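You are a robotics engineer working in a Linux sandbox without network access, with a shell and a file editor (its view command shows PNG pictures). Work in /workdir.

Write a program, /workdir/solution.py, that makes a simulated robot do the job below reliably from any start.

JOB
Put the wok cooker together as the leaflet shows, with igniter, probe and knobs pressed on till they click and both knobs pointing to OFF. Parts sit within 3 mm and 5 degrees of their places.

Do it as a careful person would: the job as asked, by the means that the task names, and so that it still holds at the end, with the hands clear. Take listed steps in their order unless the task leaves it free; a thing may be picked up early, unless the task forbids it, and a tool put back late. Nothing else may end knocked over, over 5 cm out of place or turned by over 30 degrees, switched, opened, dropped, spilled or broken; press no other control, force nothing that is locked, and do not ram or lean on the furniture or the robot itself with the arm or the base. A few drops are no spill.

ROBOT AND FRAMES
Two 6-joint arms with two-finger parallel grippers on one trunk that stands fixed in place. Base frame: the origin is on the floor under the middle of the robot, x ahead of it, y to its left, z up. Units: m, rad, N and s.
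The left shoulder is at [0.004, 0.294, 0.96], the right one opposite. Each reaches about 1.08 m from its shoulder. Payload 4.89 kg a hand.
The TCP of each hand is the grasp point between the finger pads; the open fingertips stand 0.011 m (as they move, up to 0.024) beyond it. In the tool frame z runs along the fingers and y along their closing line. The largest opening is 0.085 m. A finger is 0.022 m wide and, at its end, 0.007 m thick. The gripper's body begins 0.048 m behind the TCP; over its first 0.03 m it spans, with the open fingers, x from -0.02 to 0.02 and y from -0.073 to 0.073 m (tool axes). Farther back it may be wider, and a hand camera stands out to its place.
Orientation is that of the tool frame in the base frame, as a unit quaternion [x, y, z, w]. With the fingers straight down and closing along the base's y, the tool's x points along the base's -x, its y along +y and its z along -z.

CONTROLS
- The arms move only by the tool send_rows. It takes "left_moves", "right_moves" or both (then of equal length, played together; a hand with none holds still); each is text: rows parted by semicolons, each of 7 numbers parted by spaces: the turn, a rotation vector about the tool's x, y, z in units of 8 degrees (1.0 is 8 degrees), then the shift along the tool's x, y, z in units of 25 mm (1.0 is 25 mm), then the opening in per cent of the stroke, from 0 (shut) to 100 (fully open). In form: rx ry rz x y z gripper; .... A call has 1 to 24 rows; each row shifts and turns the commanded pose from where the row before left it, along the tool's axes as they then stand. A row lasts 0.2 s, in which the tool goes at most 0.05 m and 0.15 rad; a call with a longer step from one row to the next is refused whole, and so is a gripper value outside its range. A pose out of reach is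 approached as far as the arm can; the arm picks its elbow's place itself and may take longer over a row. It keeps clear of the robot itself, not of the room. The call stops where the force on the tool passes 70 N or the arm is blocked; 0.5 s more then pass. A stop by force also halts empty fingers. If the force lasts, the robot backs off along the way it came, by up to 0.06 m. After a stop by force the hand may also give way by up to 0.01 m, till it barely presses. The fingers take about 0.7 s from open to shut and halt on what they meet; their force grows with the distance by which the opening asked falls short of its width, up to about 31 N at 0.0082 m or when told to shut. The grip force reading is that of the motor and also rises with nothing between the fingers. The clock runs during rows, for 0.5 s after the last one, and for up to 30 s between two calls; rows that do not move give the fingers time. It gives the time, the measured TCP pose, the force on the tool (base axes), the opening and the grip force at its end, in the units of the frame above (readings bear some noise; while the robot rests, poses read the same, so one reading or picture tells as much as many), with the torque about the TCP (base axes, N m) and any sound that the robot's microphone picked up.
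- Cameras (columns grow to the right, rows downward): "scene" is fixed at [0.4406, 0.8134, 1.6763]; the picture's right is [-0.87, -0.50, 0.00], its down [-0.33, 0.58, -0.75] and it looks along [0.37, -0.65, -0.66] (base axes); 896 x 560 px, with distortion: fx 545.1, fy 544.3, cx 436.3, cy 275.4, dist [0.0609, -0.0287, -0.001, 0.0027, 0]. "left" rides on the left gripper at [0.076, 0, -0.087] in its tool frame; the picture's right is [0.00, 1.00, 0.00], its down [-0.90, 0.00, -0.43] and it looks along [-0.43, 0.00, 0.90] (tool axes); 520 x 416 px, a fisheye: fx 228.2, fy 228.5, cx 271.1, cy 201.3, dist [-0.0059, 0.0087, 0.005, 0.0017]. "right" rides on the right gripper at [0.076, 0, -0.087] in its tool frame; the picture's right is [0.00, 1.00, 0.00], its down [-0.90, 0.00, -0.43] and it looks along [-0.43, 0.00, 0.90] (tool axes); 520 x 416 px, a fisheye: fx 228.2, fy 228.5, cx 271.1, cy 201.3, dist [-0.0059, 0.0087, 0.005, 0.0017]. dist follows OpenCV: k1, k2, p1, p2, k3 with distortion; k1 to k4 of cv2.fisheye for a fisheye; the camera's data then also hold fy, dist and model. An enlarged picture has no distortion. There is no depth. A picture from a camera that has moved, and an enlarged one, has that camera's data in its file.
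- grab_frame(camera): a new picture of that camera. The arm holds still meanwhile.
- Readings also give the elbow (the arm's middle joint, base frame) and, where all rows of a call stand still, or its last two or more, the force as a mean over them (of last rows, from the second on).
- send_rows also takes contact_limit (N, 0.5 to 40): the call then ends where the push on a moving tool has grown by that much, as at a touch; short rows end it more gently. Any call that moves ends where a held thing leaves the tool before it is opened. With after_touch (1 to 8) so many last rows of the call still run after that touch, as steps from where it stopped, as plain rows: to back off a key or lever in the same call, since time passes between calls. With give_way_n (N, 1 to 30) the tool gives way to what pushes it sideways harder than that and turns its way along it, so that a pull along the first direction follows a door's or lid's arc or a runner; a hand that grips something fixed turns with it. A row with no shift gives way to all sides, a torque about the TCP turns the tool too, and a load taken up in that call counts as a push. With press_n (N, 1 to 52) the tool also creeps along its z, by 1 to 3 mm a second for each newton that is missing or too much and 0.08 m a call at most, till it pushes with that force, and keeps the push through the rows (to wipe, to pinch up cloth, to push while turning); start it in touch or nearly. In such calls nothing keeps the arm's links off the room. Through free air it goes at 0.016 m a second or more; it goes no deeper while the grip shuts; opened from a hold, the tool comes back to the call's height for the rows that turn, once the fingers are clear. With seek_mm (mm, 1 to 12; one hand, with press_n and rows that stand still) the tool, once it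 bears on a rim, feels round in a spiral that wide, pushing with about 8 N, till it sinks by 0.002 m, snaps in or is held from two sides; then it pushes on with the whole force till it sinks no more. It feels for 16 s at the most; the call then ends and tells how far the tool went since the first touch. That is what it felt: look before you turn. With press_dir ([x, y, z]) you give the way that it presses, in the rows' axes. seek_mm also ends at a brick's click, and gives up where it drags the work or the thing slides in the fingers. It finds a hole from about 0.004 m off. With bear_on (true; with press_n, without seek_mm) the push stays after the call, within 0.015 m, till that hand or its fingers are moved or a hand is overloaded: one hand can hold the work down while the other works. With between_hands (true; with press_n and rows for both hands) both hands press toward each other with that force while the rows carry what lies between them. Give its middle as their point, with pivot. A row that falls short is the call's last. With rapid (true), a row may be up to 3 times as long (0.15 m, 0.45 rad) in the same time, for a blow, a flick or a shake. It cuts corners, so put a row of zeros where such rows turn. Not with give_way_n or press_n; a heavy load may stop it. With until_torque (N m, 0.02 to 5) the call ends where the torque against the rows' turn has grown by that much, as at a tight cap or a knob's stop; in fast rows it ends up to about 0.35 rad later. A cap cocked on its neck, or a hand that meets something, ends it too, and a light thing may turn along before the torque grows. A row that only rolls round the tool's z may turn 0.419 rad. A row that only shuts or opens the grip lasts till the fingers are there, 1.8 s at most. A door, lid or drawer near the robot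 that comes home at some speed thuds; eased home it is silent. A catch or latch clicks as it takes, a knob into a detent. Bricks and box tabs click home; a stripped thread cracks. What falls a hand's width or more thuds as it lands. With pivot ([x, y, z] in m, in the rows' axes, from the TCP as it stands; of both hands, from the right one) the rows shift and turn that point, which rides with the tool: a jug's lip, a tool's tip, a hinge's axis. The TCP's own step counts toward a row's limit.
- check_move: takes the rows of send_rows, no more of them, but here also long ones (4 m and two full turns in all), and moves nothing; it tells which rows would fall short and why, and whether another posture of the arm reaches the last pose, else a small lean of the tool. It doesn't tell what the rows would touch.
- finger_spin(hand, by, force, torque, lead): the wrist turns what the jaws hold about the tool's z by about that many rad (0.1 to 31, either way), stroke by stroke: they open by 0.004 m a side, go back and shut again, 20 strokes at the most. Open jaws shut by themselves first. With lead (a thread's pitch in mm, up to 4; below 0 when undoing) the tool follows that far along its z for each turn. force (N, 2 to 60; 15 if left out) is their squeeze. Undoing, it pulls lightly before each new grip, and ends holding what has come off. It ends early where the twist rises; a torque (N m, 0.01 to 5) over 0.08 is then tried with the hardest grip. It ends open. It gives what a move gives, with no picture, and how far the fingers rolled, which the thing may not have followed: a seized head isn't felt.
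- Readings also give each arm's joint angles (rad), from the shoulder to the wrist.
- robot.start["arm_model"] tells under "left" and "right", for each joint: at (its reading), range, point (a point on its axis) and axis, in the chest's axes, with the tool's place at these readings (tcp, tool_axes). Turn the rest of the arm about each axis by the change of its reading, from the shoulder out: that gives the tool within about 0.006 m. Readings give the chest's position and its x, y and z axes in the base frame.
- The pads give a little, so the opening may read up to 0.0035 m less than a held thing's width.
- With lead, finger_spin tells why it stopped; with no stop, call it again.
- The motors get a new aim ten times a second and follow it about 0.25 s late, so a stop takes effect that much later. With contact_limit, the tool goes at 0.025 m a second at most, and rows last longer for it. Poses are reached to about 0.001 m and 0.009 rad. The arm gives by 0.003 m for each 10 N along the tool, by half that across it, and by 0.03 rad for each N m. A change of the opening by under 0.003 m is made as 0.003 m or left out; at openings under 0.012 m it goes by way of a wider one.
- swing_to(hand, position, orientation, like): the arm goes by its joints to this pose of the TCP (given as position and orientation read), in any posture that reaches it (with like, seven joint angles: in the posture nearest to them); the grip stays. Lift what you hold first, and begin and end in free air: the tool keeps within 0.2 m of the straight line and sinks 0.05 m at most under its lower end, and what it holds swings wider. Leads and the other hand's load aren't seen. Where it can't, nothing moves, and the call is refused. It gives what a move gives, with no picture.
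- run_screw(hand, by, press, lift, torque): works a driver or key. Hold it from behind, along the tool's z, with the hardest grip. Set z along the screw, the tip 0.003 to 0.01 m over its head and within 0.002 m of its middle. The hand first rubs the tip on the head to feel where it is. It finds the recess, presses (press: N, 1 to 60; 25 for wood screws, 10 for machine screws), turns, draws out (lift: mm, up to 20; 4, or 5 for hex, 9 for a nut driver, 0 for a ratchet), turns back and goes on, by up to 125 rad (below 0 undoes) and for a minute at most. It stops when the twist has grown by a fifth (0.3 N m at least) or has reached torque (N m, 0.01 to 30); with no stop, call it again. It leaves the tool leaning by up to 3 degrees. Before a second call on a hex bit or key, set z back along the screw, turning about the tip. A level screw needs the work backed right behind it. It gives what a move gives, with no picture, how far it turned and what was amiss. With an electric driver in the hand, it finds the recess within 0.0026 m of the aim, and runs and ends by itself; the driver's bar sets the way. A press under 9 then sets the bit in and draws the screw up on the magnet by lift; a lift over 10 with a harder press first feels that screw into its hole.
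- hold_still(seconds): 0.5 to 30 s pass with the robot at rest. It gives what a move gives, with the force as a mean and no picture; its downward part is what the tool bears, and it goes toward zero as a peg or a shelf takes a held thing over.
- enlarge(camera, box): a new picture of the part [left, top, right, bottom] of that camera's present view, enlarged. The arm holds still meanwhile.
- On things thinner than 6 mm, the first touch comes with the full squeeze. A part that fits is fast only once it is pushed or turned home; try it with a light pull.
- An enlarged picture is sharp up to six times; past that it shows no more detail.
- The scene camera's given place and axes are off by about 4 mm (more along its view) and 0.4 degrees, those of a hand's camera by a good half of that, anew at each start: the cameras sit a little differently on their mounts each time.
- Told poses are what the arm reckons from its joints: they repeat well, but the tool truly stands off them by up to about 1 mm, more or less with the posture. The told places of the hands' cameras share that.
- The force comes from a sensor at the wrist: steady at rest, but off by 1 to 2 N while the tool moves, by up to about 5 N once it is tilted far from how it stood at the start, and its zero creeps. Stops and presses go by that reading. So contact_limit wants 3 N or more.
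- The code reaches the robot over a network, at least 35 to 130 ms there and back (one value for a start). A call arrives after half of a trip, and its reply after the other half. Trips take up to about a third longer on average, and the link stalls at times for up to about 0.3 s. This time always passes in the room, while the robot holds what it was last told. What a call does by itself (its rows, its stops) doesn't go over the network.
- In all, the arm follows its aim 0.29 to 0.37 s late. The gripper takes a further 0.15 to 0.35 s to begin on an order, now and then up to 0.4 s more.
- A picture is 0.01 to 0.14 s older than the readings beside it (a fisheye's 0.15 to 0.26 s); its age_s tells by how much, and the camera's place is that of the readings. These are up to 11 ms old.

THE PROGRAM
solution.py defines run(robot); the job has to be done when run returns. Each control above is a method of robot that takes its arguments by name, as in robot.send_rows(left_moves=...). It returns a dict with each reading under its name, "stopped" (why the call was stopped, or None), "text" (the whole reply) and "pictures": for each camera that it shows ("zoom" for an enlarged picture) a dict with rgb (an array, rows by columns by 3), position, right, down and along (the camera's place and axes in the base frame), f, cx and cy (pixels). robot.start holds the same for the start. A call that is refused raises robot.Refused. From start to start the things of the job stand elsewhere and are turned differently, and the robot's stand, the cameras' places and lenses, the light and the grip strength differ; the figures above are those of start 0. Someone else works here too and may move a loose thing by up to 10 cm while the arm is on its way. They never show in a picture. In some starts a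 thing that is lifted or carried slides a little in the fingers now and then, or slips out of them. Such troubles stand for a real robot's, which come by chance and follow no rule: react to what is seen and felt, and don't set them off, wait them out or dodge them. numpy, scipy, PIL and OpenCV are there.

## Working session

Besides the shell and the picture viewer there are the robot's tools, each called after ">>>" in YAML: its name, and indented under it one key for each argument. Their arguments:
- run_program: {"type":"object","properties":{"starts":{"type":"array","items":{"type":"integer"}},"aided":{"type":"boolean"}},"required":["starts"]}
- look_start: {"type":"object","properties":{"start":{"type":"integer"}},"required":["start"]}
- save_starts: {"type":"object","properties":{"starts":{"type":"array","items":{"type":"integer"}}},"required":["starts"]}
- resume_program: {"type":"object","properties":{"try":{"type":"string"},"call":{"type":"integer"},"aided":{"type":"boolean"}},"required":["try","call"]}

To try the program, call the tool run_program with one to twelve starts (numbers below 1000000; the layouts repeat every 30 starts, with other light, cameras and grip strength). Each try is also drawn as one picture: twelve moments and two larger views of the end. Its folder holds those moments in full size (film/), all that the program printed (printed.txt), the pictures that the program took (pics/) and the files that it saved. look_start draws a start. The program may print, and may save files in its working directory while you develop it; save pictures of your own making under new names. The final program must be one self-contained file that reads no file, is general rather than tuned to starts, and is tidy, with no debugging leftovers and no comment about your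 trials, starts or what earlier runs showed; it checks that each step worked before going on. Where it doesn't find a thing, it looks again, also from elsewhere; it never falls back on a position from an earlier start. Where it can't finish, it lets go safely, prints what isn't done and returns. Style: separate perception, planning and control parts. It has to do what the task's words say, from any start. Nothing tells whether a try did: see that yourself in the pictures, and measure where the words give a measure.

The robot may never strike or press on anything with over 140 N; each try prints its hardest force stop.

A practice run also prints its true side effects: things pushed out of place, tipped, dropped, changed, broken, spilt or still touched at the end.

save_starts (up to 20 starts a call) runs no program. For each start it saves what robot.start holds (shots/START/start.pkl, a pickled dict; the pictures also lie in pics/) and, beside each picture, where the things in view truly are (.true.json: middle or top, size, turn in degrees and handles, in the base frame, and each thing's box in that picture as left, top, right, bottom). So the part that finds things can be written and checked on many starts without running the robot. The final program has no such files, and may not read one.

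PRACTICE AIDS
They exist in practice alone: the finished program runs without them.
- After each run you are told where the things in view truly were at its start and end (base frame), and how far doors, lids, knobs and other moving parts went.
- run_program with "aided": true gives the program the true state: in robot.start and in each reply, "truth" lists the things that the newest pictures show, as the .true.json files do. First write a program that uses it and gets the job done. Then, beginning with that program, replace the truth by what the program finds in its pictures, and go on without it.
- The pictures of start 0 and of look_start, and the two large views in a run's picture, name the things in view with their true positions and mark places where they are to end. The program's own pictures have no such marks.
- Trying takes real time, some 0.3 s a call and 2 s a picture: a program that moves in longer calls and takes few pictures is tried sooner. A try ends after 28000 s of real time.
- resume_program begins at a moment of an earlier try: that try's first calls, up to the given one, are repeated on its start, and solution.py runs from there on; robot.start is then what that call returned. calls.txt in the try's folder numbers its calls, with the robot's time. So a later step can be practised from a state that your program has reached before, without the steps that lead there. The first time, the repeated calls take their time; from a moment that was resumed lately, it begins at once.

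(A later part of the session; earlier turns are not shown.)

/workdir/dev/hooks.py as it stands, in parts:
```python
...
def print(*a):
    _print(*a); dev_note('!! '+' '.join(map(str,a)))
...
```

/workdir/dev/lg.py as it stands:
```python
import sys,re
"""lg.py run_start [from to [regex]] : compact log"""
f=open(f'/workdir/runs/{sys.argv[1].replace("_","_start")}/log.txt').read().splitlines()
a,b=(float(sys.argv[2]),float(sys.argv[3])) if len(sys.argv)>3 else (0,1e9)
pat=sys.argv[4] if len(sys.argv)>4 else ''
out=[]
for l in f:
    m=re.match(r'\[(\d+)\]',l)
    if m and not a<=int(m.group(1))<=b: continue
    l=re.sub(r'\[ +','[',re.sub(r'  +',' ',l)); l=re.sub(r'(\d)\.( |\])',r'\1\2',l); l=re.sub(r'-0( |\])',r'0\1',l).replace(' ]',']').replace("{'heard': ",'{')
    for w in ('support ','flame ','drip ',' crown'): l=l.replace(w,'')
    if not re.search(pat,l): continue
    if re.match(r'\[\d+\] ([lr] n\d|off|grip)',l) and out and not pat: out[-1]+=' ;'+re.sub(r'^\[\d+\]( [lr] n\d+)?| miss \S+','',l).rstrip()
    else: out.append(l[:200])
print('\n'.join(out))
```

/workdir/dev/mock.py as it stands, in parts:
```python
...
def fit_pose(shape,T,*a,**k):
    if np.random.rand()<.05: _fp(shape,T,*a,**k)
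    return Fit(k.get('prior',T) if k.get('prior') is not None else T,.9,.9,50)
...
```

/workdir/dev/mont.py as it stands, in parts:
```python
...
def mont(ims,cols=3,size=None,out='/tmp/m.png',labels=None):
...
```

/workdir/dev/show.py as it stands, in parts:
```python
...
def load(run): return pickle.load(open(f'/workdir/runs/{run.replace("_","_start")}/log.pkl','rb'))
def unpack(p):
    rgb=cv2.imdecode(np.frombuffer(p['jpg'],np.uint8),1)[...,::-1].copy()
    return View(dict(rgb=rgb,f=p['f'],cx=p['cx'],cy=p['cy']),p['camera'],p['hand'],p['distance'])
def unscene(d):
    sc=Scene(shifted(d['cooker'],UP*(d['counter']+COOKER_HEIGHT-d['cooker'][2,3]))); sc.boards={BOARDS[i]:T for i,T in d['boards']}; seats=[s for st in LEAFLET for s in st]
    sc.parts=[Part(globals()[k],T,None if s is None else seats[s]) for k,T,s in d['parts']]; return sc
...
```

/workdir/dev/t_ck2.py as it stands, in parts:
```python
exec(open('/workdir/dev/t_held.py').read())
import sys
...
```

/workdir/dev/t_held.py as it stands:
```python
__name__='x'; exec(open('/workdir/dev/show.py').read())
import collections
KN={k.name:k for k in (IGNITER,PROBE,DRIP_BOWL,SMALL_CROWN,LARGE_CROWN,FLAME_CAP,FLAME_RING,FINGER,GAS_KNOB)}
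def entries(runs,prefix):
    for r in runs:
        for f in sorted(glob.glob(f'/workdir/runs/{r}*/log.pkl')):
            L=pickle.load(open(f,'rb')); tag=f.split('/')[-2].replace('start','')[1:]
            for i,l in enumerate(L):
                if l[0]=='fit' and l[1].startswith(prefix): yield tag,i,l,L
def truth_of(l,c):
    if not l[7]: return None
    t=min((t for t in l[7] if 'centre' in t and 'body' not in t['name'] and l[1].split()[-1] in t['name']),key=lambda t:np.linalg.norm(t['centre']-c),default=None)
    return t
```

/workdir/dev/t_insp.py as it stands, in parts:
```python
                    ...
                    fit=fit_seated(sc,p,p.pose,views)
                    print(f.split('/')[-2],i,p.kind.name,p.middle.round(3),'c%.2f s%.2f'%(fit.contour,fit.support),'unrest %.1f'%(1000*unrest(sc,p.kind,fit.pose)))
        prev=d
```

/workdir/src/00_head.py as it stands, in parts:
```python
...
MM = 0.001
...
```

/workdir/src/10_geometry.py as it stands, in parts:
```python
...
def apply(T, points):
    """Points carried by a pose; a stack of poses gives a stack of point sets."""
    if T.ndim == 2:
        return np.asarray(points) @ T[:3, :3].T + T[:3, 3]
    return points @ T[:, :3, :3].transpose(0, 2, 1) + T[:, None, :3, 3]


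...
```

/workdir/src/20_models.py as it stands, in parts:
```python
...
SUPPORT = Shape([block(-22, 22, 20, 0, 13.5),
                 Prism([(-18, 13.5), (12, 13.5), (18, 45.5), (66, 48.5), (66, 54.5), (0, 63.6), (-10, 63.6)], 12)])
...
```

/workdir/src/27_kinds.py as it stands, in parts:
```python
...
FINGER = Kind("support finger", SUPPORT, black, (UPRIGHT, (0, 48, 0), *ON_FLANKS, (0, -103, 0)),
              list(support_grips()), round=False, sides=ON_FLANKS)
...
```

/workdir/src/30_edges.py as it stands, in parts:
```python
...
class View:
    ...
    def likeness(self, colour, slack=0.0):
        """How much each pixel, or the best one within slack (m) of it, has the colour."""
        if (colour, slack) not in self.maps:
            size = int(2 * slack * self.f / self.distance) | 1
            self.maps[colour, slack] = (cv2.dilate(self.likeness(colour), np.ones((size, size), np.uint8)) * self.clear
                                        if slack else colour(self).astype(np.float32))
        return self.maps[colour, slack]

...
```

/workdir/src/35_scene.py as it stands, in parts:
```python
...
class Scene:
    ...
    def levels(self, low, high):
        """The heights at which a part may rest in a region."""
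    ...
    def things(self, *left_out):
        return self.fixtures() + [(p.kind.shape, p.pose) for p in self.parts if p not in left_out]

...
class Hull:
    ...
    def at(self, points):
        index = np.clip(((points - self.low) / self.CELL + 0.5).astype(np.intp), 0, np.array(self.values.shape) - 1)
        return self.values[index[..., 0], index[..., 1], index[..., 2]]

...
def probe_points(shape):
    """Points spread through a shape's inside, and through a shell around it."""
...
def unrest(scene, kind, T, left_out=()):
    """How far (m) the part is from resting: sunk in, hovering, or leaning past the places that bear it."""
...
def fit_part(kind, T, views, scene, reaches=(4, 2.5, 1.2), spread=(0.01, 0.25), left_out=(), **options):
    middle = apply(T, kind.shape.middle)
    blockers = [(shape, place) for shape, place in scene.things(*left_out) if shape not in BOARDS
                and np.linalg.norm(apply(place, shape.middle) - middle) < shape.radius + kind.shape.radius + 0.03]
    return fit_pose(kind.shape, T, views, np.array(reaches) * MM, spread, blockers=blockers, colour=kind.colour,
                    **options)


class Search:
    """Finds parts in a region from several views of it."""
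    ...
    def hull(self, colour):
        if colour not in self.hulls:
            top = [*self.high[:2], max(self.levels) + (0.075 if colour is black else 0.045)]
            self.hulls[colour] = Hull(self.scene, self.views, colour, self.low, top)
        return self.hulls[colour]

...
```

```bash
cd /workdir; cat src/27_kinds.py src/25_colours.py; cat src/30_edges.py
```

```text
# ======================================================================================
# Models: how each kind of part looks, rests, is gripped and is seated
# ======================================================================================

PAD_HALF, PAD_HOLD = 11 * MM, 5 * MM  # half a pad's width; how far behind its tip it mostly bears
LEANS = (0, 12, -12, 24, -24, 36, -36, 48, -48, 60, -60)


@dataclass
class Grip:
    tool: np.ndarray  # the tool's pose in the part's frame
    width: float
    cost: float


def grip_at(point, approach, closing, width, cost, across=0.0, behind=0.0):
    """Both ways round of a grip that has a given place of the pad (across it, behind its tip) at a point."""
    for side in (1, -1):
        R = np.column_stack([side * np.cross(closing, approach), side * closing, approach])
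        offset = np.array([side * across, 0, fingertip(width) - behind])
        yield Grip(pose(R, point - R @ offset), width, cost)


def leaning_pad(lean, lowest, top):
    """For a pad that leans about y and reaches down to lowest (mm): its approach, its tip's height, and the x,
    counted from its tip's middle, of points spread over the share of it that lies below top (mm)."""
    approach = turn(EY * lean) @ -UP
    pad = lattice(spaced(-PAD_HALF, PAD_HALF, 0.5 * MM), spaced(-0.03, 0, 0.5 * MM)).reshape(-1, 2)
    pad = pad @ [np.cross(EY, approach), approach]
    height = lowest * MM - pad[:, 2].min()
    return approach, height, pad[pad[:, 2] + height < top * MM, 0]


def top_grips(width, lowest, top, leans=LEANS, cost=0.0, heading=0):
    """Grips from above across the middle of a part, closing along its y turned by heading (mm, degrees)."""
    R = turn(UP * heading * DEG)
    for lean in np.array(leans) * DEG:
        approach, height, engaged = leaning_pad(lean, lowest, top)
        yield from grip_at(R @ [-engaged.mean(), 0, height], R @ approach, R @ EY, width * MM, cost + 0.5 * lean ** 2)


def wall_grips(inner, outer, lowest, top):
    """Grips from above on a ring's wall (mm)."""
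    for lean in np.array(LEANS[:7]) * DEG:
        approach, height, engaged = leaning_pad(lean, lowest, top)
        face = np.sqrt((inner * MM) ** 2 - (np.ptp(engaged) / 2) ** 2)
        point = np.array([-(engaged.min() + engaged.max()) / 2, (face + outer * MM) / 2, height])
        yield from grip_at(point, approach, EY, outer * MM - face, 0.9 * lean ** 2)


def plug_grips():
    """Across the sleeve, mostly slanting between side and tip, so that one grip serves it lying and standing;
    from its tip; and end to end, for one that lies against something."""
    for slant in np.array([-45, -30, -15, 0, 15, 25, 35, 45, 55]) * DEG:
        along = 1.7 * MM + 2 * PAD_HALF * np.cos(slant) if slant > 0 else -13 * MM * np.sin(slant)
        approach = -np.cos(slant) * EX - np.sin(slant) * UP
        yield from grip_at(np.array([-5.3 * MM, 0, along]), approach, EY, 14 * MM, 0.3, PAD_HALF if slant > 0 else -PAD_HALF)
    yield from top_grips(14, 4, 19.7, (0, 15, 30))
    for across in (0, 7, -7):
        yield from grip_at(np.array([-4.5, 0, 13.85]) * MM, -EX, UP, 27.7 * MM, 1.0, across * MM)


def support_grips():
    """On the blade, above the foot or along the arm; for one that lies on its side, across the post."""
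    for (x, z, behind), leans, cost in (((4, 46, 12), np.arange(-75, 76, 12.5), 0), ((32, 53, 7), (25, 37.5, 50, 62.5), 1)):
        for lean in np.array(leans) * DEG:
            for grip in grip_at(np.array([x, 0, z]) * MM, turn(EY * lean) @ -UP, EY, 12 * MM, cost + 0.5 * lean ** 2,
                                behind=behind * MM):
                grip.cost += 0.7 * (grip.tool[0, 0] > 0)  # from that side the arm hides the foot from the camera
                yield grip
    slant = turn(EY * 9.85 * DEG)
    for lean, z in ((42, 26), (50, 27.5), (60, 29), (70, 30), (90, 31), (110, 35), (130, 40)):
        for side in (1, -1):
            point = np.array([0.174 * z - 5.3, side * (5 - PAD_HALF / MM * abs(np.cos(lean * DEG))), z]) * MM
            yield from grip_at(point, slant @ turn(EX * side * lean * DEG) @ -UP, slant @ EX, 30 * MM, 1.0)


@dataclass(eq=False)
class Kind:
    name: str
    shape: Shape
    colour: object   # its likeness function; None for bare steel, which is found by its edges alone
    rests: tuple     # attitudes in which it may lie, as rotation vectors in degrees
    grips: list
    round: bool = True
    spots: tuple = ()  # (colour, points in mm) that tell it from similar things
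    sides: tuple = ()  # the attitudes besides upright in which it lies on a flat top


def knob_grips():
    return [*top_grips(13.7, 9.5, 23.8), *top_grips(13.7, 14, 23.8, cost=0.6), *top_grips(35.4, 11, 23.8, cost=0.5, heading=90)]


def across_grips(width, lowest, top):
    """Across a round part; the shallower grips serve where the deep ones lack room."""
    return [grip for k, low in enumerate(lowest) for grip in top_grips(width, low, top, cost=0.7 * k)]


UPRIGHT, ON_SIDE, ON_FLANKS = (0, 0, 0), (0, 90, 0), ((94.5, 0, 0), (-94.5, 0, 0))
IGNITER = Kind("igniter", PLUG, white, (ON_SIDE, UPRIGHT), list(plug_grips()), sides=(ON_SIDE,))
PROBE = Kind("flame probe", PLUG, copper, (ON_SIDE, UPRIGHT), list(plug_grips()), sides=(ON_SIDE,))
DRIP_BOWL = Kind("drip bowl", BOWL, None, (UPRIGHT,), list(wall_grips(82.9, 86, 6.8, 15.7)))
SMALL_CROWN = Kind("brass crown", BRASS_CROWN, brass, (UPRIGHT, (0, 30, 0), ON_SIDE), across_grips(38, (7, 13), 21.6))
LARGE_CROWN = Kind("grey crown", GREY_CROWN, None, (UPRIGHT,), list(wall_grips(38.2, 57, 8, 19.6)))
FLAME_CAP = Kind("flame cap", CAP, black, (UPRIGHT, (0, 28, 0)), across_grips(39, (5, 8), 13.8))
FLAME_RING = Kind("flame ring", RING, black, (UPRIGHT,), list(wall_grips(40, 61.4, 5.5, 11.6)))
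FINGER = Kind("support finger", SUPPORT, black, (UPRIGHT, (0, 48, 0), *ON_FLANKS, (0, -103, 0)),
              list(support_grips()), round=False, sides=ON_FLANKS)
GAS_KNOB = Kind("knob", KNOB, black, (UPRIGHT, (30, 0, 0), (-30, 0, 0), (0, 30, 0), (0, -30, 0)), knob_grips(),
                round=False, spots=((white, [(x, 0, 24) for x in (2, 6, 10, 15)]),))


@dataclass(eq=False)
class Seat:
    kind: Kind
    place: np.ndarray  # the part's pose in the cooker's frame
    entry: float       # over how many mm it is guided on its way down
    clicks: bool = False
    host: Kind = None  # the part that bears it, if the cooker itself does not
    drop: float = 0.0  # by how many mm the fingers may meet the host before the part does


LEAFLET = (
    [Seat(IGNITER, on_cooker(0, PIN_Y, STEP_Z), 12, True), Seat(PROBE, on_cooker(0, -PIN_Y, STEP_Z), 12, True)],
    [Seat(DRIP_BOWL, on_cooker(), 12)],
    [Seat(SMALL_CROWN, on_cooker(z=STEP_Z), 12), Seat(LARGE_CROWN, on_cooker(z=12), 5)],
    [Seat(FLAME_CAP, on_cooker(z=32), 6.8, host=SMALL_CROWN, drop=1),
     Seat(FLAME_RING, on_cooker(z=25.6), 6, host=LARGE_CROWN, drop=3)],
    [Seat(FINGER, on_cooker(yaw=yaw) @ on_cooker(SOCKET_R, yaw=180), 9) for yaw in SOCKET_YAWS],
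    [Seat(GAS_KNOB, on_cooker(STEM_X, side * STEM_Y), 14, True) for side in (1, -1)],
)
# ======================================================================================
# Perception: colours
# ======================================================================================

def ramp(value, low, high):
    return np.clip((value - low) / (high - low), 0, 1)


def lead(view, a, b):
    """By what share colour channel a leads channel b."""
    first, second = view.smooth[..., a], view.smooth[..., b]
    return (first - second) / (first + second + 20)


def green(view):
    return ramp(lead(view, 1, 0), 0.10, 0.18) * ramp(lead(view, 1, 2), 0.0, 0.05)


def copper(view):
    over_blue = lead(view, 0, 2)
    return ramp(over_blue, 0.1, 0.22) * ramp(lead(view, 0, 1) / over_blue.clip(0.05), 0.22, 0.32)


def brass(view):
    return ramp(lead(view, 1, 2), 0.15, 0.28) * ramp(lead(view, 1, 0), 0.2, 0.12) * ramp(lead(view, 0, 1), 0.22, 0.16)


def pale(view):
    return ramp(view.smooth.min(2) / view.smooth.max(2).clip(1), 0.6, 0.75) * ramp(view.smooth.min(2), 50, 90)


def white(view):
    value = view.smooth.min(2)
    contrast = value / (view.surroundings(value, cv2.MORPH_OPEN, 0.035) + 10)
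    bright = value / min(view.level, 165) + 0.3 * ramp(contrast, 1.3, 1.7)
    return ramp(bright, 0.75, 1.3) * (0.3 + 0.7 * ramp(contrast, 1.05, 1.45))


def black(view):
    value = view.smooth.max(2)
    around = view.surroundings(value, cv2.MORPH_CLOSE, 0.07)
    dark = ramp(value / view.level, 1.05, 0.65) * (0.55 + 0.45 * ramp(value / (around + 1), 0.9, 0.5))
    dark *= ramp(lead(view, 1, 0), 0.18, 0.1) * ramp(lead(view, 0, 2), 0.2, 0.1)
    return view.surroundings(dark, cv2.MORPH_CLOSE, 0.0075)


# ======================================================================================
# Perception: pictures and edge fitting
# ======================================================================================

def camera_pose(picture):
    axes = np.column_stack([picture["right"], picture["down"], picture["along"]])
    return pose(Rotation.from_matrix(axes).as_matrix(), picture["position"])


class View:
    """An undistorted picture with its camera's pose and the things that hide part of it."""

    def __init__(self, picture, camera, hand=None, distance=0.2):
        self.rgb = picture["rgb"]
        self.f, self.centre = picture["f"], np.array([picture["cx"], picture["cy"]], float)
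        self.size = np.array(self.rgb.shape[1::-1])
        self.camera = camera
        self.hand = hand  # (tool pose, opening) of the gripper in the picture
        self.distance = distance  # to what is looked at
        self.maps = {}

    @property
    def eye(self):
        return self.camera[:3, 3]

    @cached_property
    def smooth(self):
        return cv2.GaussianBlur(self.rgb.astype(np.float32), (0, 0), 0.7)

    @cached_property
    def level(self):
        """The picture's usual brightness."""
        return np.percentile(self.smooth.max(2), 60)

    def surroundings(self, image, operation, width):
        """The image with all that is narrower than width (m) closed or opened away."""
        size = int(np.clip(width * self.f / self.distance, 5, 301)) | 1
        return cv2.morphologyEx(cv2.medianBlur(image, 3), operation, np.ones((size, size), np.uint8))

    def likeness(self, colour, slack=0.0):
        """How much each pixel, or the best one within slack (m) of it, has the colour."""
        if (colour, slack) not in self.maps:
            size = int(2 * slack * self.f / self.distance) | 1
            self.maps[colour, slack] = (cv2.dilate(self.likeness(colour), np.ones((size, size), np.uint8)) * self.clear
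                                        if slack else colour(self).astype(np.float32))
        return self.maps[colour, slack]

    def cells(self, points):
        """Rows and columns of the pixels nearest to the points."""
        index = np.clip(self.project(points)[0] + 0.5, 0, self.size - 1).astype(np.intp)
        return index[..., 1], index[..., 0]

    def edge_field(self, blur):
        """Edge strength as a complex number whose angle is twice that of the gradient; blur is in metres."""
        if blur not in self.maps:
            image = np.log(self.smooth + 20)
            doubled = np.mean((cv2.Sobel(image, -1, 1, 0) + 1j * cv2.Sobel(image, -1, 0, 1)) ** 2, 2)
            doubled *= self.clear / (np.abs(doubled) + 0.15)
            sigma = max(blur * self.f / self.distance, 0.8)
            field = cv2.GaussianBlur(np.dstack([doubled.real, doubled.imag]).astype(np.float32), (0, 0), sigma)
            self.maps[blur] = field.view(np.complex64)[..., 0] * np.float32(np.hypot(1, sigma / 1.5))
        return self.maps[blur]

    def project(self, points):
        p = (points - self.eye) @ self.camera[:3, :3]
        depth = np.maximum(p[..., 2], 1e-3)
        return p[..., :2] * (self.f / depth)[..., None] + self.centre, depth

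    @cached_property
    def clear(self):
        """1 where the gripper does not stand in the picture."""
        mask = np.ones(self.rgb.shape[:2], np.uint8)
        if self.hand is not None:
            tool, opening = self.hand
            for corners in finger_corners(opening):
                pixels = np.clip(self.project(apply(tool, corners))[0], -4000, 4000)
                cv2.fillConvexPoly(mask, cv2.convexHull(np.int32(pixels.round())), 0)
        mask[[0, -1]], mask[:, [0, -1]] = 0, 0
        return cv2.erode(mask, np.ones((5, 5), np.uint8))

    def shows(self, pixels):
        index = np.clip(pixels + 0.5, 0, self.size - 1).astype(np.intp)
        return self.clear[index[..., 1], index[..., 0]] > 0

    @staticmethod
    def sample(image, pixels):
        """Bilinear samples of an image at pixels of any leading shape."""
        rows = np.float32(pixels.reshape(len(pixels), -1, 2))
        values = cv2.remap(image, rows, None, cv2.INTER_LINEAR, borderMode=cv2.BORDER_REPLICATE)
        return values.reshape(pixels.shape[:-1] + image.shape[2:])


@dataclass
class Traces:
    """A model's edge samples in one view, each with the likeliest picture edges across it."""
    index: np.ndarray      # which of the model's samples
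    points: np.ndarray     # base frame
    normals: np.ndarray    # in the picture, pointing off the model
    gain: np.ndarray       # pixels along the normal per metre of movement of the point
    scale: np.ndarray      # pixels per metre
    contour: np.ndarray
    offsets: np.ndarray    # pixels from the sample to each candidate edge
    strengths: np.ndarray  # 0 to 1


def visible_edges(shape, T, view, step, blockers=()):
    """The model's edge samples that the view shows: index, points, tangents, outward directions, contour flags."""
    eye = apply(inverse(T), view.eye)
    points, tangents, outward, facing, contour = shape.edges(eye, step)
    index = np.flatnonzero(facing & view.shows(view.project(apply(T, points))[0]))
    starts = points[index] + outward[index] * 0.5 * MM + unit(eye - points[index]) * 0.5 * MM
    index = index[~shape.blocks(starts, eye)]
    for other, place in blockers:
        starts = apply(inverse(place) @ T, points[index] + unit(eye - points[index]) * 2.5 * MM)
        index = index[~other.blocks(starts, apply(inverse(place), view.eye))]
    R = T[:3, :3].T
    return index, apply(T, points[index]), tangents[index] @ R, outward[index] @ R, contour[index]


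def trace_edges(shape, T, view, step, reach, blockers=(), colour=None):
    """Look for picture edges within reach (m) across the model's edges; a contour must leave the colour."""
    index, points, tangents, outward, contour = visible_edges(shape, T, view, step, blockers)
    if len(index) < 4:
        return None
    pixels, depth = view.project(points)
    along = unit(view.project(points + tangents * 1e-4)[0] - pixels)
    normals = along[:, ::-1] * [1, -1]
    normals *= np.where(np.sum(normals * (view.project(points + outward * 1e-4)[0] - pixels), 1) < 0, -1, 1)[:, None]
    scale = view.f / depth
    in_camera = np.column_stack([normals, -np.sum(normals * (pixels - view.centre), 1) / view.f])
    gain = in_camera @ view.camera[:3, :3].T * scale[:, None]

    span = int(np.clip(reach * np.median(scale), 3, 60)) + 3
    across = np.arange(-span, span + 1)
    length = np.linspace(-1, 1, 5) * np.clip(0.4 * step * np.median(scale), 1.5, 4)
    grid = (pixels[:, None, None] + across[:, None, None] * normals[:, None, None]
            + length[:, None] * along[:, None, None])
    profile = view.sample(view.smooth, grid).mean(2)
    slope = np.linalg.norm(profile[:, 2:] - profile[:, :-2], axis=2)
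    level = ndimage.uniform_filter1d(profile.mean(2), 5, axis=1)[:, 2:-2]
    before, here, after = slope[:, :-2], slope[:, 1:-1], slope[:, 2:]
    contrast = here / (level + 25)
    strength = np.where((here >= before) & (here > after), contrast ** 2 / (contrast ** 2 + 0.13 ** 2), 0)
    strength *= view.shows(grid[:, 2:-2, 2])
    if colour is not None:
        likeness = view.sample(view.likeness(colour), grid).mean(2)
        drop = likeness[:, :-4] - likeness[:, 4:]
        strength *= np.where(contour[:, None], np.clip(0.35 + 2 * drop, 0.1, 1), 0.6)
    place = across[2:-2] + 0.5 * (before - after) / np.minimum(before - 2 * here + after, -1e-6)
    best = np.argsort(-strength * np.exp(-0.5 * (across[2:-2] / span) ** 2), axis=1)[:, :4]
    return Traces(index, points, normals, gain, scale, contour,
                  np.clip(np.take_along_axis(place, best, 1), -span, span), np.take_along_axis(strength, best, 1))


def solve_traces(jacobian, offsets, strengths, widths, information, prior_offset):
    """Robust least squares for the parameter step that brings the samples onto picture edges."""
    step = np.zeros(jacobian.shape[1])
    for width in widths:
        residual = offsets - (jacobian @ step)[:, None]
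        weight = strengths * np.exp(-0.5 * (residual / width[:, None]) ** 2)
        weight /= weight.sum(1, keepdims=True) + 0.15
        weight /= (3 * width[:, None]) ** 2
        normal = (jacobian.T * weight.sum(1)) @ jacobian + information
        step = np.linalg.solve(normal, jacobian.T @ np.sum(weight * offsets, 1) + information @ prior_offset)
    return step


@dataclass
class Fit:
    pose: np.ndarray
    support: float   # share of the visible model edges that lie on picture edges
    contour: float   # the same for its contour alone
    count: int

    @property
    def quality(self):
        return self.support + self.contour


def fit_pose(shape, T, views, reaches, spread, prior=None, axes=np.eye(3), about=None, blockers=(), colour=None,
             density=90):
    """Refine a pose so that the shape's edges lie on the pictures' edges.

    reaches are the search widths of the rounds. spread gives the standard deviations (m, rad) of the prior pose,
    each one number or three along the axes, at the point about (the shape's middle if left out). Each view may
    slide a little, as arm poses are not exact.
    """
    prior, about = T if prior is None else prior, shape.middle if about is None else about
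    step = round(float(np.clip(2 * np.pi * shape.radius / density, 1.2 * MM, 8 * MM)), 4)
    deviations = np.concatenate([np.broadcast_to(s, 3) for s in spread])
    slide_deviation = 0.45 * MM if len(views) > 1 else 1e-7
    information = np.diag(np.concatenate([deviations, np.full(2 * len(views), slide_deviation)]) ** -2.0)
    slides = np.zeros(2 * len(views))
    result = Fit(T, 0.0, 0.0, 0)
    for reach in reaches:
        middle = apply(T, about)
        rows = []
        for k, view in enumerate(views):
            traces = trace_edges(shape, T, view, step, reach, blockers, colour)
            if traces is not None:
                jacobian = np.zeros((len(traces.index), len(information)))
                jacobian[:, :3] = traces.gain @ axes
                jacobian[:, 3:6] = np.cross(traces.points - middle, traces.gain) @ axes
                jacobian[:, 6 + 2 * k:8 + 2 * k] = traces.normals * traces.scale[:, None]
                rows.append((jacobian, traces.offsets - (jacobian[:, 6:] @ slides)[:, None], traces.strengths,
                             traces.scale, traces.contour))
        if not rows:
            return Fit(T, 0.0, 0.0, 0)
        jacobian, offsets, strengths, scale, contour = (np.concatenate(column) for column in zip(*rows))
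        widths = [np.maximum(reach * scale * share, 0.6) for share in (0.6, 0.6, 0.45, 0.35, 0.25, 0.2, 0.15, 0.15)]
        to_prior = np.concatenate([(apply(prior, about) - middle) @ axes,
                                   turn_vector(prior[:3, :3] @ T[:3, :3].T) @ axes, -slides])
        change = solve_traces(jacobian, offsets, strengths, widths, information, to_prior)
        T = shifted(turned_about(T, turn(axes @ change[3:6]), middle), axes @ change[:3])
        slides += change[6:]
        miss = (offsets - (jacobian @ change)[:, None]) / np.maximum(0.3 * MM * scale, 0.8)[:, None]
        agreement = np.max(strengths * np.exp(-0.5 * miss ** 2), axis=1)
        result = Fit(T, agreement.mean(), agreement[contour].mean() if contour.any() else 0.0, len(agreement))
    return result


def calibrate_mount(picture, told_mount):
    """The camera's true pose on its hand, from a picture of the open fingers; None if they cannot be made out."""
    sights, view = open_hand_sights(), View(picture, told_mount)

    def fit_from(T, reaches):
        return fit_pose(sights, T, [view], np.array(reaches) * MM, (4 * MM, 0.005), np.eye(4), density=240)

    rough = [fit_from(pose(None, np.array(offset) * MM), (4, 2.5, 1.2))
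             for offset in itertools.product((-4, 0, 4), (-2.5, 2.5), (-4, 0, 4))]
    best = fit_from(max(rough, key=lambda fit: fit.support).pose, (1, 0.7, 0.5))
    return inverse(best.pose) @ told_mount if best.support > 0.6 else None
```

```bash
cd /workdir; python3 dev/show.py 017_1337 s420 c3 33 37r 9:02
```

```text
(no output)
```

View /tmp/m.png

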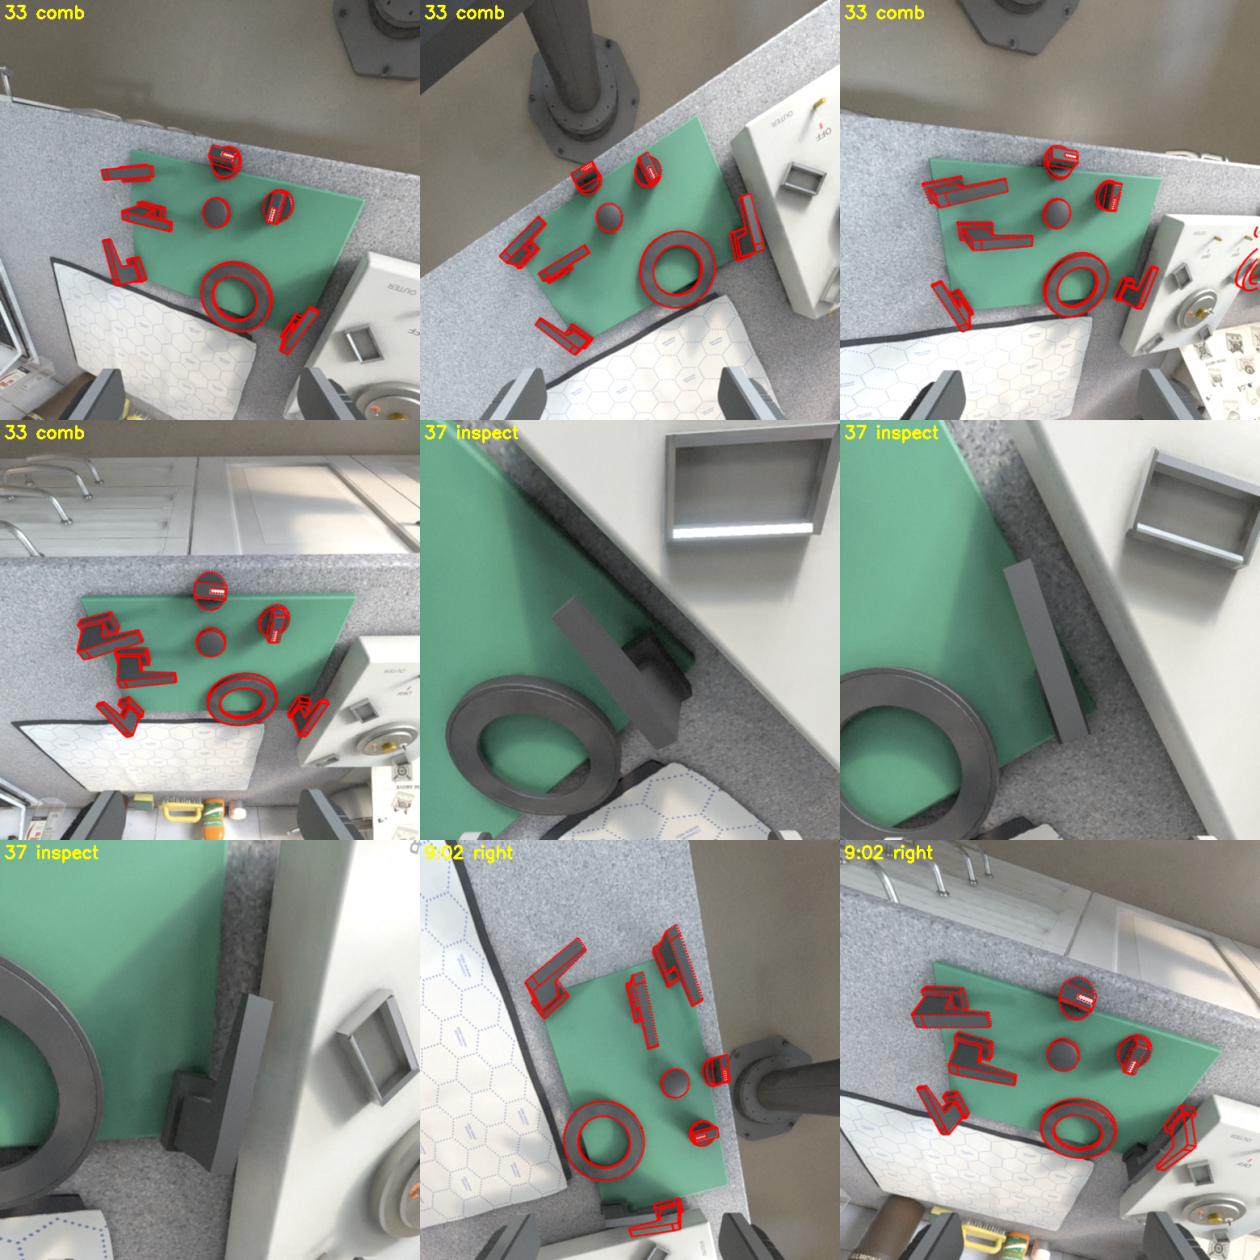

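```bash
cd /workdir; cat > dev/t_sup.py <<'EOF'
exec(open('/workdir/dev/t_held.py').read())
L=load('017_1337')
T=[p for p in unscene(L[33][3]).parts if p.kind is FINGER][-1].pose
ims=[]
for i in (9,33,37,117):
    l=L[i]; views=[unpack(p) for p in l[2]]; sc=unscene(l[3]); m=apply(T,SUPPORT.middle)
    sc.parts=[p for p in sc.parts if np.linalg.norm(p.middle-m)>.05]; r=.09
    s=Search(sc,views,m-r,m+r,sc.levels(m-r,m+r))
    f=fit_part(FINGER,T,views,sc); h=s.hull(black); a,b=probe_points(SUPPORT)
    print(i,'c%.2f s%.2f'%(f.contour,f.support),'in %.2f around %.2f'%(h.at(apply(f.pose,a)).mean(),h.at(apply(f.pose,b)).mean()),'unrest %.1f'%(1000*unrest(sc,FINGER,f.pose)),((f.pose-T)[:3,3]*1000).round(1))
    g=fit_pose(SUPPORT,T,views,np.array([4,2.5,1.2])*MM,(.01,.25),blockers=sc.things())
    print('    no colour c%.2f s%.2f'%(g.contour,g.support), [int(v.level) for v in views])
    if i in (9,33,37): ims+=[np.uint8(255*v.likeness(black))[...,None].repeat(3,2) for v in views[:3]]
mont(ims,3,400)
EOF
python3 dev/t_sup.py
```

```text
9 c0.37 s0.37 in 0.64 around 0.39 unrest 0.0 [ 0.9  0.1 -0.6]
    no colour c0.63 s0.63 [135, 113, 136, 144]
33 c0.41 s0.39 in 0.79 around 0.52 unrest 0.0 [-0.1  0.1 -0.1]
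    no colour c0.67 s0.64 [116, 133, 140, 149]
37 c0.32 s0.30 in 0.70 around 0.42 unrest 0.0 [0.2 0.5 0.3]
    no colour c0.65 s0.58 [119, 128, 109]
117 c0.31 s0.29 in 0.71 around 0.43 unrest 0.0 [0.2 0.4 0.2]
    no colour c0.63 s0.57 [121, 120, 104]
```

View /tmp/m.png

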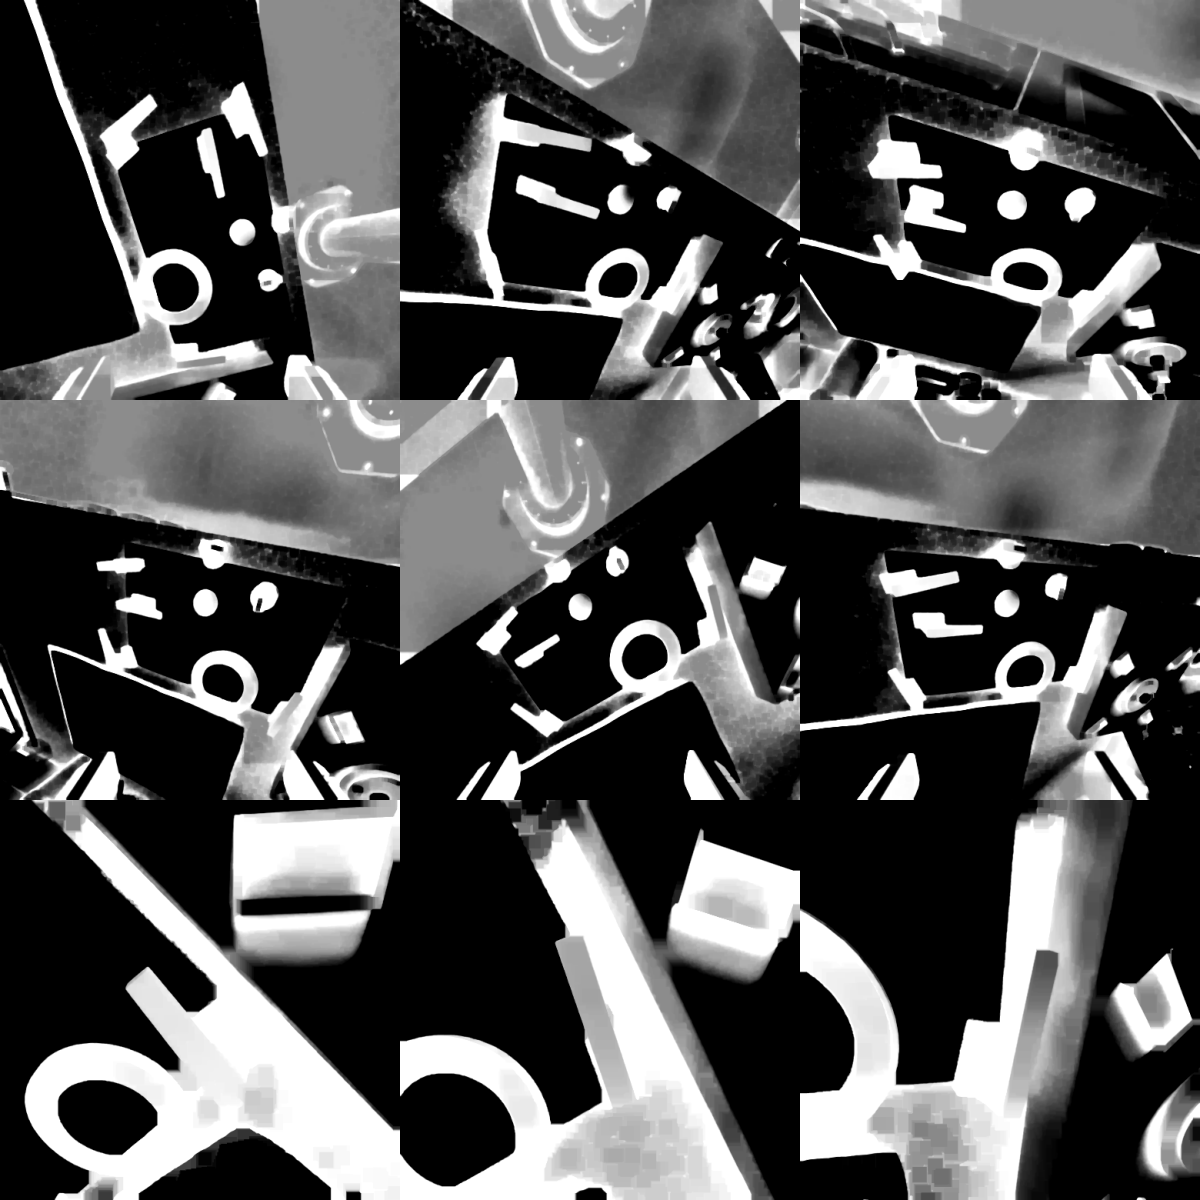

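```bash
cd /workdir; cat dev/t_insp.py; cat src/37_tracking.py; grep -c "inspect:" runs/01[3-7]*/log.txt | awk -F: '{s+=$2} END {print s}'
```

```text
exec(open('/workdir/dev/t_held.py').read())
import sys
# empty inspections: edge-only fit of the part that was dropped
for r in sys.argv[1:]:
  for f in sorted(glob.glob(f'/workdir/runs/{r}*/log.pkl')):
    L=pickle.load(open(f,'rb')); prev=None
    for i,l in enumerate(L):
        if l[0] not in('fit','found'): continue
        d=l[6] if l[0]=='fit' else l[3]
        if l[0]=='found' and l[1]=='inspect' and prev and len(d['parts'])<len(prev['parts']):
            sc=unscene(d); old=unscene(prev); views=[unpack(p) for p in l[2]]
            for p in old.parts:
                if not any(q.kind is p.kind and np.allclose(q.pose,p.pose) for q in sc.parts):
                    fit=fit_seated(sc,p,p.pose,views)
                    print(f.split('/')[-2],i,p.kind.name,p.middle.round(3),'c%.2f s%.2f'%(fit.contour,fit.support),'unrest %.1f'%(1000*unrest(sc,p.kind,fit.pose)))
        prev=d
def nearest_equivalent(kind, T, like):
    """The pose T, for a round part spun about its axis to come nearest to another pose."""
    return pose(turn_onto(like[:3, 2], T[:3, 2]) @ like[:3, :3], T[:3, 3]) if kind.round else T


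def mismatch(kind, A, B):
    """By how far and by what angle two poses of a part differ."""
    A = nearest_equivalent(kind, A, B)
    return (np.linalg.norm(apply(A, kind.shape.middle) - apply(B, kind.shape.middle)),
            np.linalg.norm(turn_vector(A[:3, :3] @ B[:3, :3].T)))


def best_fit(fits):
    return max(fits, key=lambda fit: fit.quality)


def refit_resting(scene, part, views):
    """Fit a part that is expected to rest about where it was last seen."""
    axis = abs(part.pose[2, 2])
    lean = 0.01 if axis > 0.998 or part.kind.shape is PLUG and axis < 0.1 else 0.05
    spread = ((6 * MM, 6 * MM, 0.7 * MM), (lean, lean, 0.15))
    return best_fit(fit_part(part.kind, shifted(part.pose, np.array(offset) * MM), views, scene, (3, 2, 1.2, 0.8),
                             spread, [part], prior=part.pose, density=140)
                    for offset in ((0, 0, 0), (3, 0, 0), (-3, 0, 0), (0, 3, 0), (0, -3, 0)))


def tip_settled(scene, part, views):
    """The pose of a lying plug, or that pose end for end if its seam and tip then fit the views better."""
    axis = part.pose[:3, 2]
    flipped = turned_about(part.pose, turn(np.pi * unit(UP - axis[2] * axis)), apply(part.pose, 10 * MM * UP))
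    lean = 0.002 if abs(axis[2]) < 0.05 else 0.1
    return best_fit(fit_part(part.kind, shifted(T, axis * slide * MM), views, scene, (2.5, 1.5, 0.8),
                             (4 * MM, (lean, lean, 0.1)), [part], density=140)
                    for T in (part.pose, flipped) for slide in (-2, 0, 2)).pose


def centred_between_pads(held, grip):
    """The part's pose in the tool frame once the pads have shut on it and have squared it up."""
    ideal = inverse(grip.tool)
    pads = np.array([0, 0, fingertip(grip.width) - PAD_HOLD])
    swing = turn_vector(held[:3, :3] @ ideal[:3, :3].T) * EY
    slide = (apply(held @ grip.tool, pads) - pads) * [1, 0, 1]
    return shifted(turned_about(ideal, turn(swing), pads), slide)


def fit_held(kind, held, view):
    """Fit a part in the hand, where it may have slid between the pads; held is its expected pose in the tool frame."""
    tool, opening = view.hand
    pads = np.array([0, 0, fingertip(opening) - PAD_HOLD])
    sag = 0.05 if kind.shape.radius > 0.055 and kind.round else 0.01  # a ring gripped by its wall hangs a little
    down, random = unit(-tool[2, :3] * [1, 0, 1]), np.random.default_rng(0)

    def fit_from(T, slide=2 * MM, play=0.07):
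        return fit_pose(kind.shape, tool @ T, [view], np.array([2.5, 1.6, 1, 0.7]) * MM,
                        ((slide, 0.4 * MM, slide), (sag, play, 0.015)), axes=tool[:3, :3],
                        about=apply(inverse(held), pads), density=140)

    def jolted(T, size):
        shift, swing = size * random.normal(size=(2, 3)) * [[3 * MM, 0, 3 * MM], [sag, 0.07, 0]]
        return shifted(turned_about(T, turn(swing), pads), shift)

    def credit(fit):
        distance, angle = mismatch(kind, fit.pose, tool @ held)
        return fit.quality - 15 * distance - 1.5 * angle

    firm = fit_from(held, 0.7 * MM, 0.02)
    starts = [jolted(shifted(held, drop * MM * down), size) for drop in (-3, 0, 4, 8) for size in 3 * (0.5, 1, 1.5, 2)]
    slid = max(map(fit_from, starts), key=credit)
    for size in (1, 0.7, 0.4):
        slid = max([slid] + [fit_from(jolted(inverse(tool) @ slid.pose, size)) for _ in range(12)], key=credit)
    return slid if credit(slid) > 1.1 * credit(firm) + 0.03 else firm


def fit_assembly(scene, views, place, left_out=()):
    """Fit the cooker, with the parts that are seated close to a place; the other parts may hide some of it."""
    solids, blockers = list(COOKER.solids), []
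    for part in scene.parts:
        if part.seat and part not in left_out and np.linalg.norm(part.pose[:2, 3] - place[:2]) < 0.04:
            solids += [solid.placed(part.seat.place) for solid in part.kind.shape.solids]
        elif np.linalg.norm(part.middle - scene.middle) < 0.25:
            blockers.append((part.kind.shape, part.pose))
    spread = ((2.5 * MM, 2.5 * MM, 0.6 * MM), (0.003, 0.003, 0.006))
    return fit_pose(Shape(solids, COOKER.marks), scene.cooker, views, np.array([4, 2.5, 1.5, 0.8]) * MM, spread,
                    about=apply(inverse(scene.cooker), place), blockers=blockers, density=600)


def registered(scene, view, place, left_out):
    """The view with its camera moved so that the cooker shows in it just where the scene has it."""
    moved = copy.copy(view)
    moved.clear = view.clear
    moved.camera = scene.cooker @ inverse(fit_assembly(scene, [view], place, left_out).pose) @ view.camera
    return moved


def fit_seated(scene, part, target, views):
    """Fit a part that should sit at the target, but may ride up on one side."""
    shape, blockers = part.kind.shape, [thing for thing in scene.things(part) if thing[0] not in BOARDS]

    def fit_from(T):
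        return fit_pose(shape, T, views, np.array([3, 2, 1.2, 0.8]) * MM, (2 * MM, 0.06), blockers=blockers, density=160)

    sides = turn(np.outer(np.arange(8), UP) * 45 * DEG) @ EX
    rivals = [shifted(turned_about(target, turn(np.cross(side, UP) * rise / shape.radius), apply(target, shape.middle)),
                      rise * UP + side * shift * MM) for side in sides for rise, shift in ((3 * MM, -3), (3 * MM, 3))]
    home, astray = fit_from(target), best_fit(map(fit_from, rivals))
    return astray if astray.quality > 1.1 * home.quality + 0.03 else home


218
```

```bash
cd /workdir; python3 dev/lg.py 017_1051 0 2000 '.' | cut -c1-250 | head -80; cat runs/017_start1051/printed.txt | tail -30
```

```text
[8] #3 cooker: c0.60 s0.61 n1229 | [0.7 -0.1 1.6] t0
[23] #9 right: knob 1.75 [0.504 -0.334 0.918] t29 | knob 1.72 [0.533 -0.122 0.922] t0 | finger 1.59 [0.645 -0.293 0.943] t0 | finger 1.56 [0.566 -0.306 0.943] t0 | cap 1.42 [0.5 -0.027 0.919] t0 | fin
[44] #15 left: 1.38 [0.504 0.289 0.918] t26 | probe 1.22 [0.542 0.386 0.919] t90 | 1.11 [0.67 0.342 0.922] t0 | bowl 1.10 [0.668 0.543 0.919] t0 | igniter 1.04 [0.507 0.55 0.92] t90
[56] #19 inspect: probe 1.33 [0.542 0.387 0.919] t90
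[64] #23 inspect: igniter 1.42 [0.508 0.544 0.919] t90
[64] == probe left cost 1.0 tilt 45/45 gap 7 grip 15
[68] #25 pick probe: c0.49 s0.44 n142 mv[-0.4 -1.5 0.3] tn[0 0 0] | [0.2 0.9 0.2] t90
[74] grip 14.0 reads 14.0
[75] l n4 miss 0.4 F[-1 -1 0] w14.0 {'thud'}
[80] #31 held probe: c0.76 s0.69 n86 mv[0.3 0 0.8] tn[0.1 -0.3 0] | [-1.1 -0.4 1.1] t1
[80] #32 assembly: c0.65 s0.64 n838 mv[0.7 0.4 0.5] tn[0 0.1 0] | [0 -0.5 1.1] t0
[87] l n16 9 miss 10.2 F[1 -1 -2] w14.0 touch 
[87] off [-0.5 -0.5 5.2]
[87] off [-0.5 -0.5 5.2]
[88] l n2 miss 3.6 F[1 -1 4] w14.0 
[88] off press [0 1 6] z7.8
[88] l n1 miss 5.4 F[-2 -2 7] w14.0 
[88] off press [-2 0 9] z7.8
[89] l n1 miss 6.4 F[2 -1 9] w14.0 
[89] off press [1 1 11] z7.0
[90] l n1 miss 4.7 F[2 -4 5] w14.0 {'snap'}
[90] off press [2 -2 7] z3.5
[94] == igniter left cost 1.2 tilt 46/45 gap 7 grip 14
[98] #43 pick igniter: c0.06 s0.07 n144 mv[-2.8 1.2 0] tn[0.1 0 -1.8] | [9.3 -126.8 -911.8] t90
[109] #47 inspect: 
[109] !! Trouble: the igniter is not as it was seen.
[118] #51 comb: 
[128] #56 comb: 
[143] #61 comb: 
[161] #67 comb: 
[178] #72 comb: 
[186] #76 comb: 
[195] #80 comb: 
[204] #84 comb: 
[214] #88 comb: 
[225] #92 comb: 
[239] #97 comb: 
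[248] #101 comb: 
[263] #107 comb: 
[278] #112 comb: 
[296] #118 comb: 
[312] #123 comb: 
[321] #127 comb: 
[329] #131 comb: 
[338] #135 comb: 
[347] #139 comb: 
[358] #143 comb: 
[373] #148 comb: 
[382] #152 comb: 
[397] #158 comb: 
[412] #163 comb: 
[430] #169 comb: 
[446] #174 comb: 
[454] #178 comb: 
[463] #182 comb: 
[472] #186 comb: 
[481] #190 comb: 
[492] #194 comb: 
[506] #199 comb: 
[515] #203 comb: 
[515] !! Trouble: a part was not found.
[515] !! Trouble: a part was not found.
[515] !! Trouble: a part was not found.
[515] !! Trouble: a part was not found.
[515] !! Trouble: a part was not found.
[515] !! Trouble: a part was not found.
[515] !! Trouble: a part was not found.
[515] !! Trouble: a part was not found.
[515] !! Trouble: a part was not found.
[520] !! Not done: igniter, bowl, brass, grey, cap, ring, finger, finger, finger, finger, knob, knob.
Trouble: the igniter is not as it was seen.
Trouble: a part was not found.
Trouble: a part was not found.
Trouble: a part was not found.
Trouble: a part was not found.
Trouble: a part was not found.
Trouble: a part was not found.
Trouble: a part was not found.
Trouble: a part was not found.
Trouble: a part was not found.
Not done: igniter, drip bowl, brass crown, grey crown, flame cap, flame ring, support finger, support finger, support finger, support finger, knob, knob.
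clock 520 real 724 cpu 105
```

```bash
cd /workdir; python3 dev/show.py 017_1051 s420 c3 15:012 23 25 43; sed -n 1,60p runs/017_start1051/calls.txt | cut -c1-200; ls runs/017_start1051/pics | head -50
```

```text
1 2.3 s send_rows
2 2.4 s enlarge
3 2.6 s enlarge
4 5.7 s send_rows
5 7.8 s send_rows
6 7.9 s enlarge
7 11.5 s send_rows
8 14.8 s send_rows
9 14.8 s enlarge
10 15.1 s enlarge
11 17.4 s send_rows
12 17.5 s enlarge
13 20.2 s send_rows
14 20.2 s enlarge
15 22.8 s send_rows
16 22.8 s enlarge
17 33.4 s send_rows
18 36.1 s send_rows
19 36.2 s enlarge
20 38.5 s send_rows
21 38.6 s enlarge
22 41.7 s send_rows
23 41.8 s enlarge
24 44.5 s send_rows
25 44.5 s enlarge
26 51.9 s send_rows
27 52.0 s enlarge
28 54.1 s send_rows
29 54.2 s enlarge
30 56.3 s send_rows
31 56.4 s enlarge
32 59.6 s send_rows
33 59.7 s enlarge
34 61.8 s send_rows
35 61.9 s enlarge
36 64.2 s send_rows
37 64.3 s enlarge
38 68.5 s send_rows
39 68.5 s enlarge
40 69.9 s send_rows
41 72.6 s send_rows
42 73.9 s send_rows
43 75.4 s send_rows
44 80.5 s send_rows
45 80.6 s enlarge
46 83.1 s send_rows
47 86.6 s send_rows
48 87.7 s send_rows
49 88.5 s send_rows
50 89.4 s send_rows
51 90.3 s send_rows
52 91.2 s send_rows
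53 92.5 s send_rows
54 94.0 s send_rows
55 98.2 s send_rows
56 98.2 s enlarge
57 103.3 s send_rows
58 103.4 s enlarge
59 106.1 s send_rows
60 106.2 s enlarge
000_left.json
000_left.png
000_right.json
000_right.png
000_scene.json
000_scene.png
002_zoom.json
002_zoom.png
003_zoom.json
003_zoom.png
007_zoom.json
007_zoom.png
011_zoom.json
011_zoom.png
012_zoom.json
012_zoom.png
015_zoom.json
015_zoom.png
017_zoom.json
017_zoom.png
020_zoom.json
020_zoom.png
024_zoom.json
024_zoom.png
027_zoom.json
027_zoom.png
029_zoom.json
029_zoom.png
032_zoom.json
032_zoom.png
035_zoom.json
035_zoom.png
037_zoom.json
037_zoom.png
039_zoom.json
039_zoom.png
042_zoom.json
042_zoom.png
044_zoom.json
044_zoom.png
046_zoom.json
046_zoom.png
049_zoom.json
049_zoom.png
057_zoom.json
057_zoom.png
071_zoom.json
071_zoom.png
073_zoom.json
073_zoom.png
```

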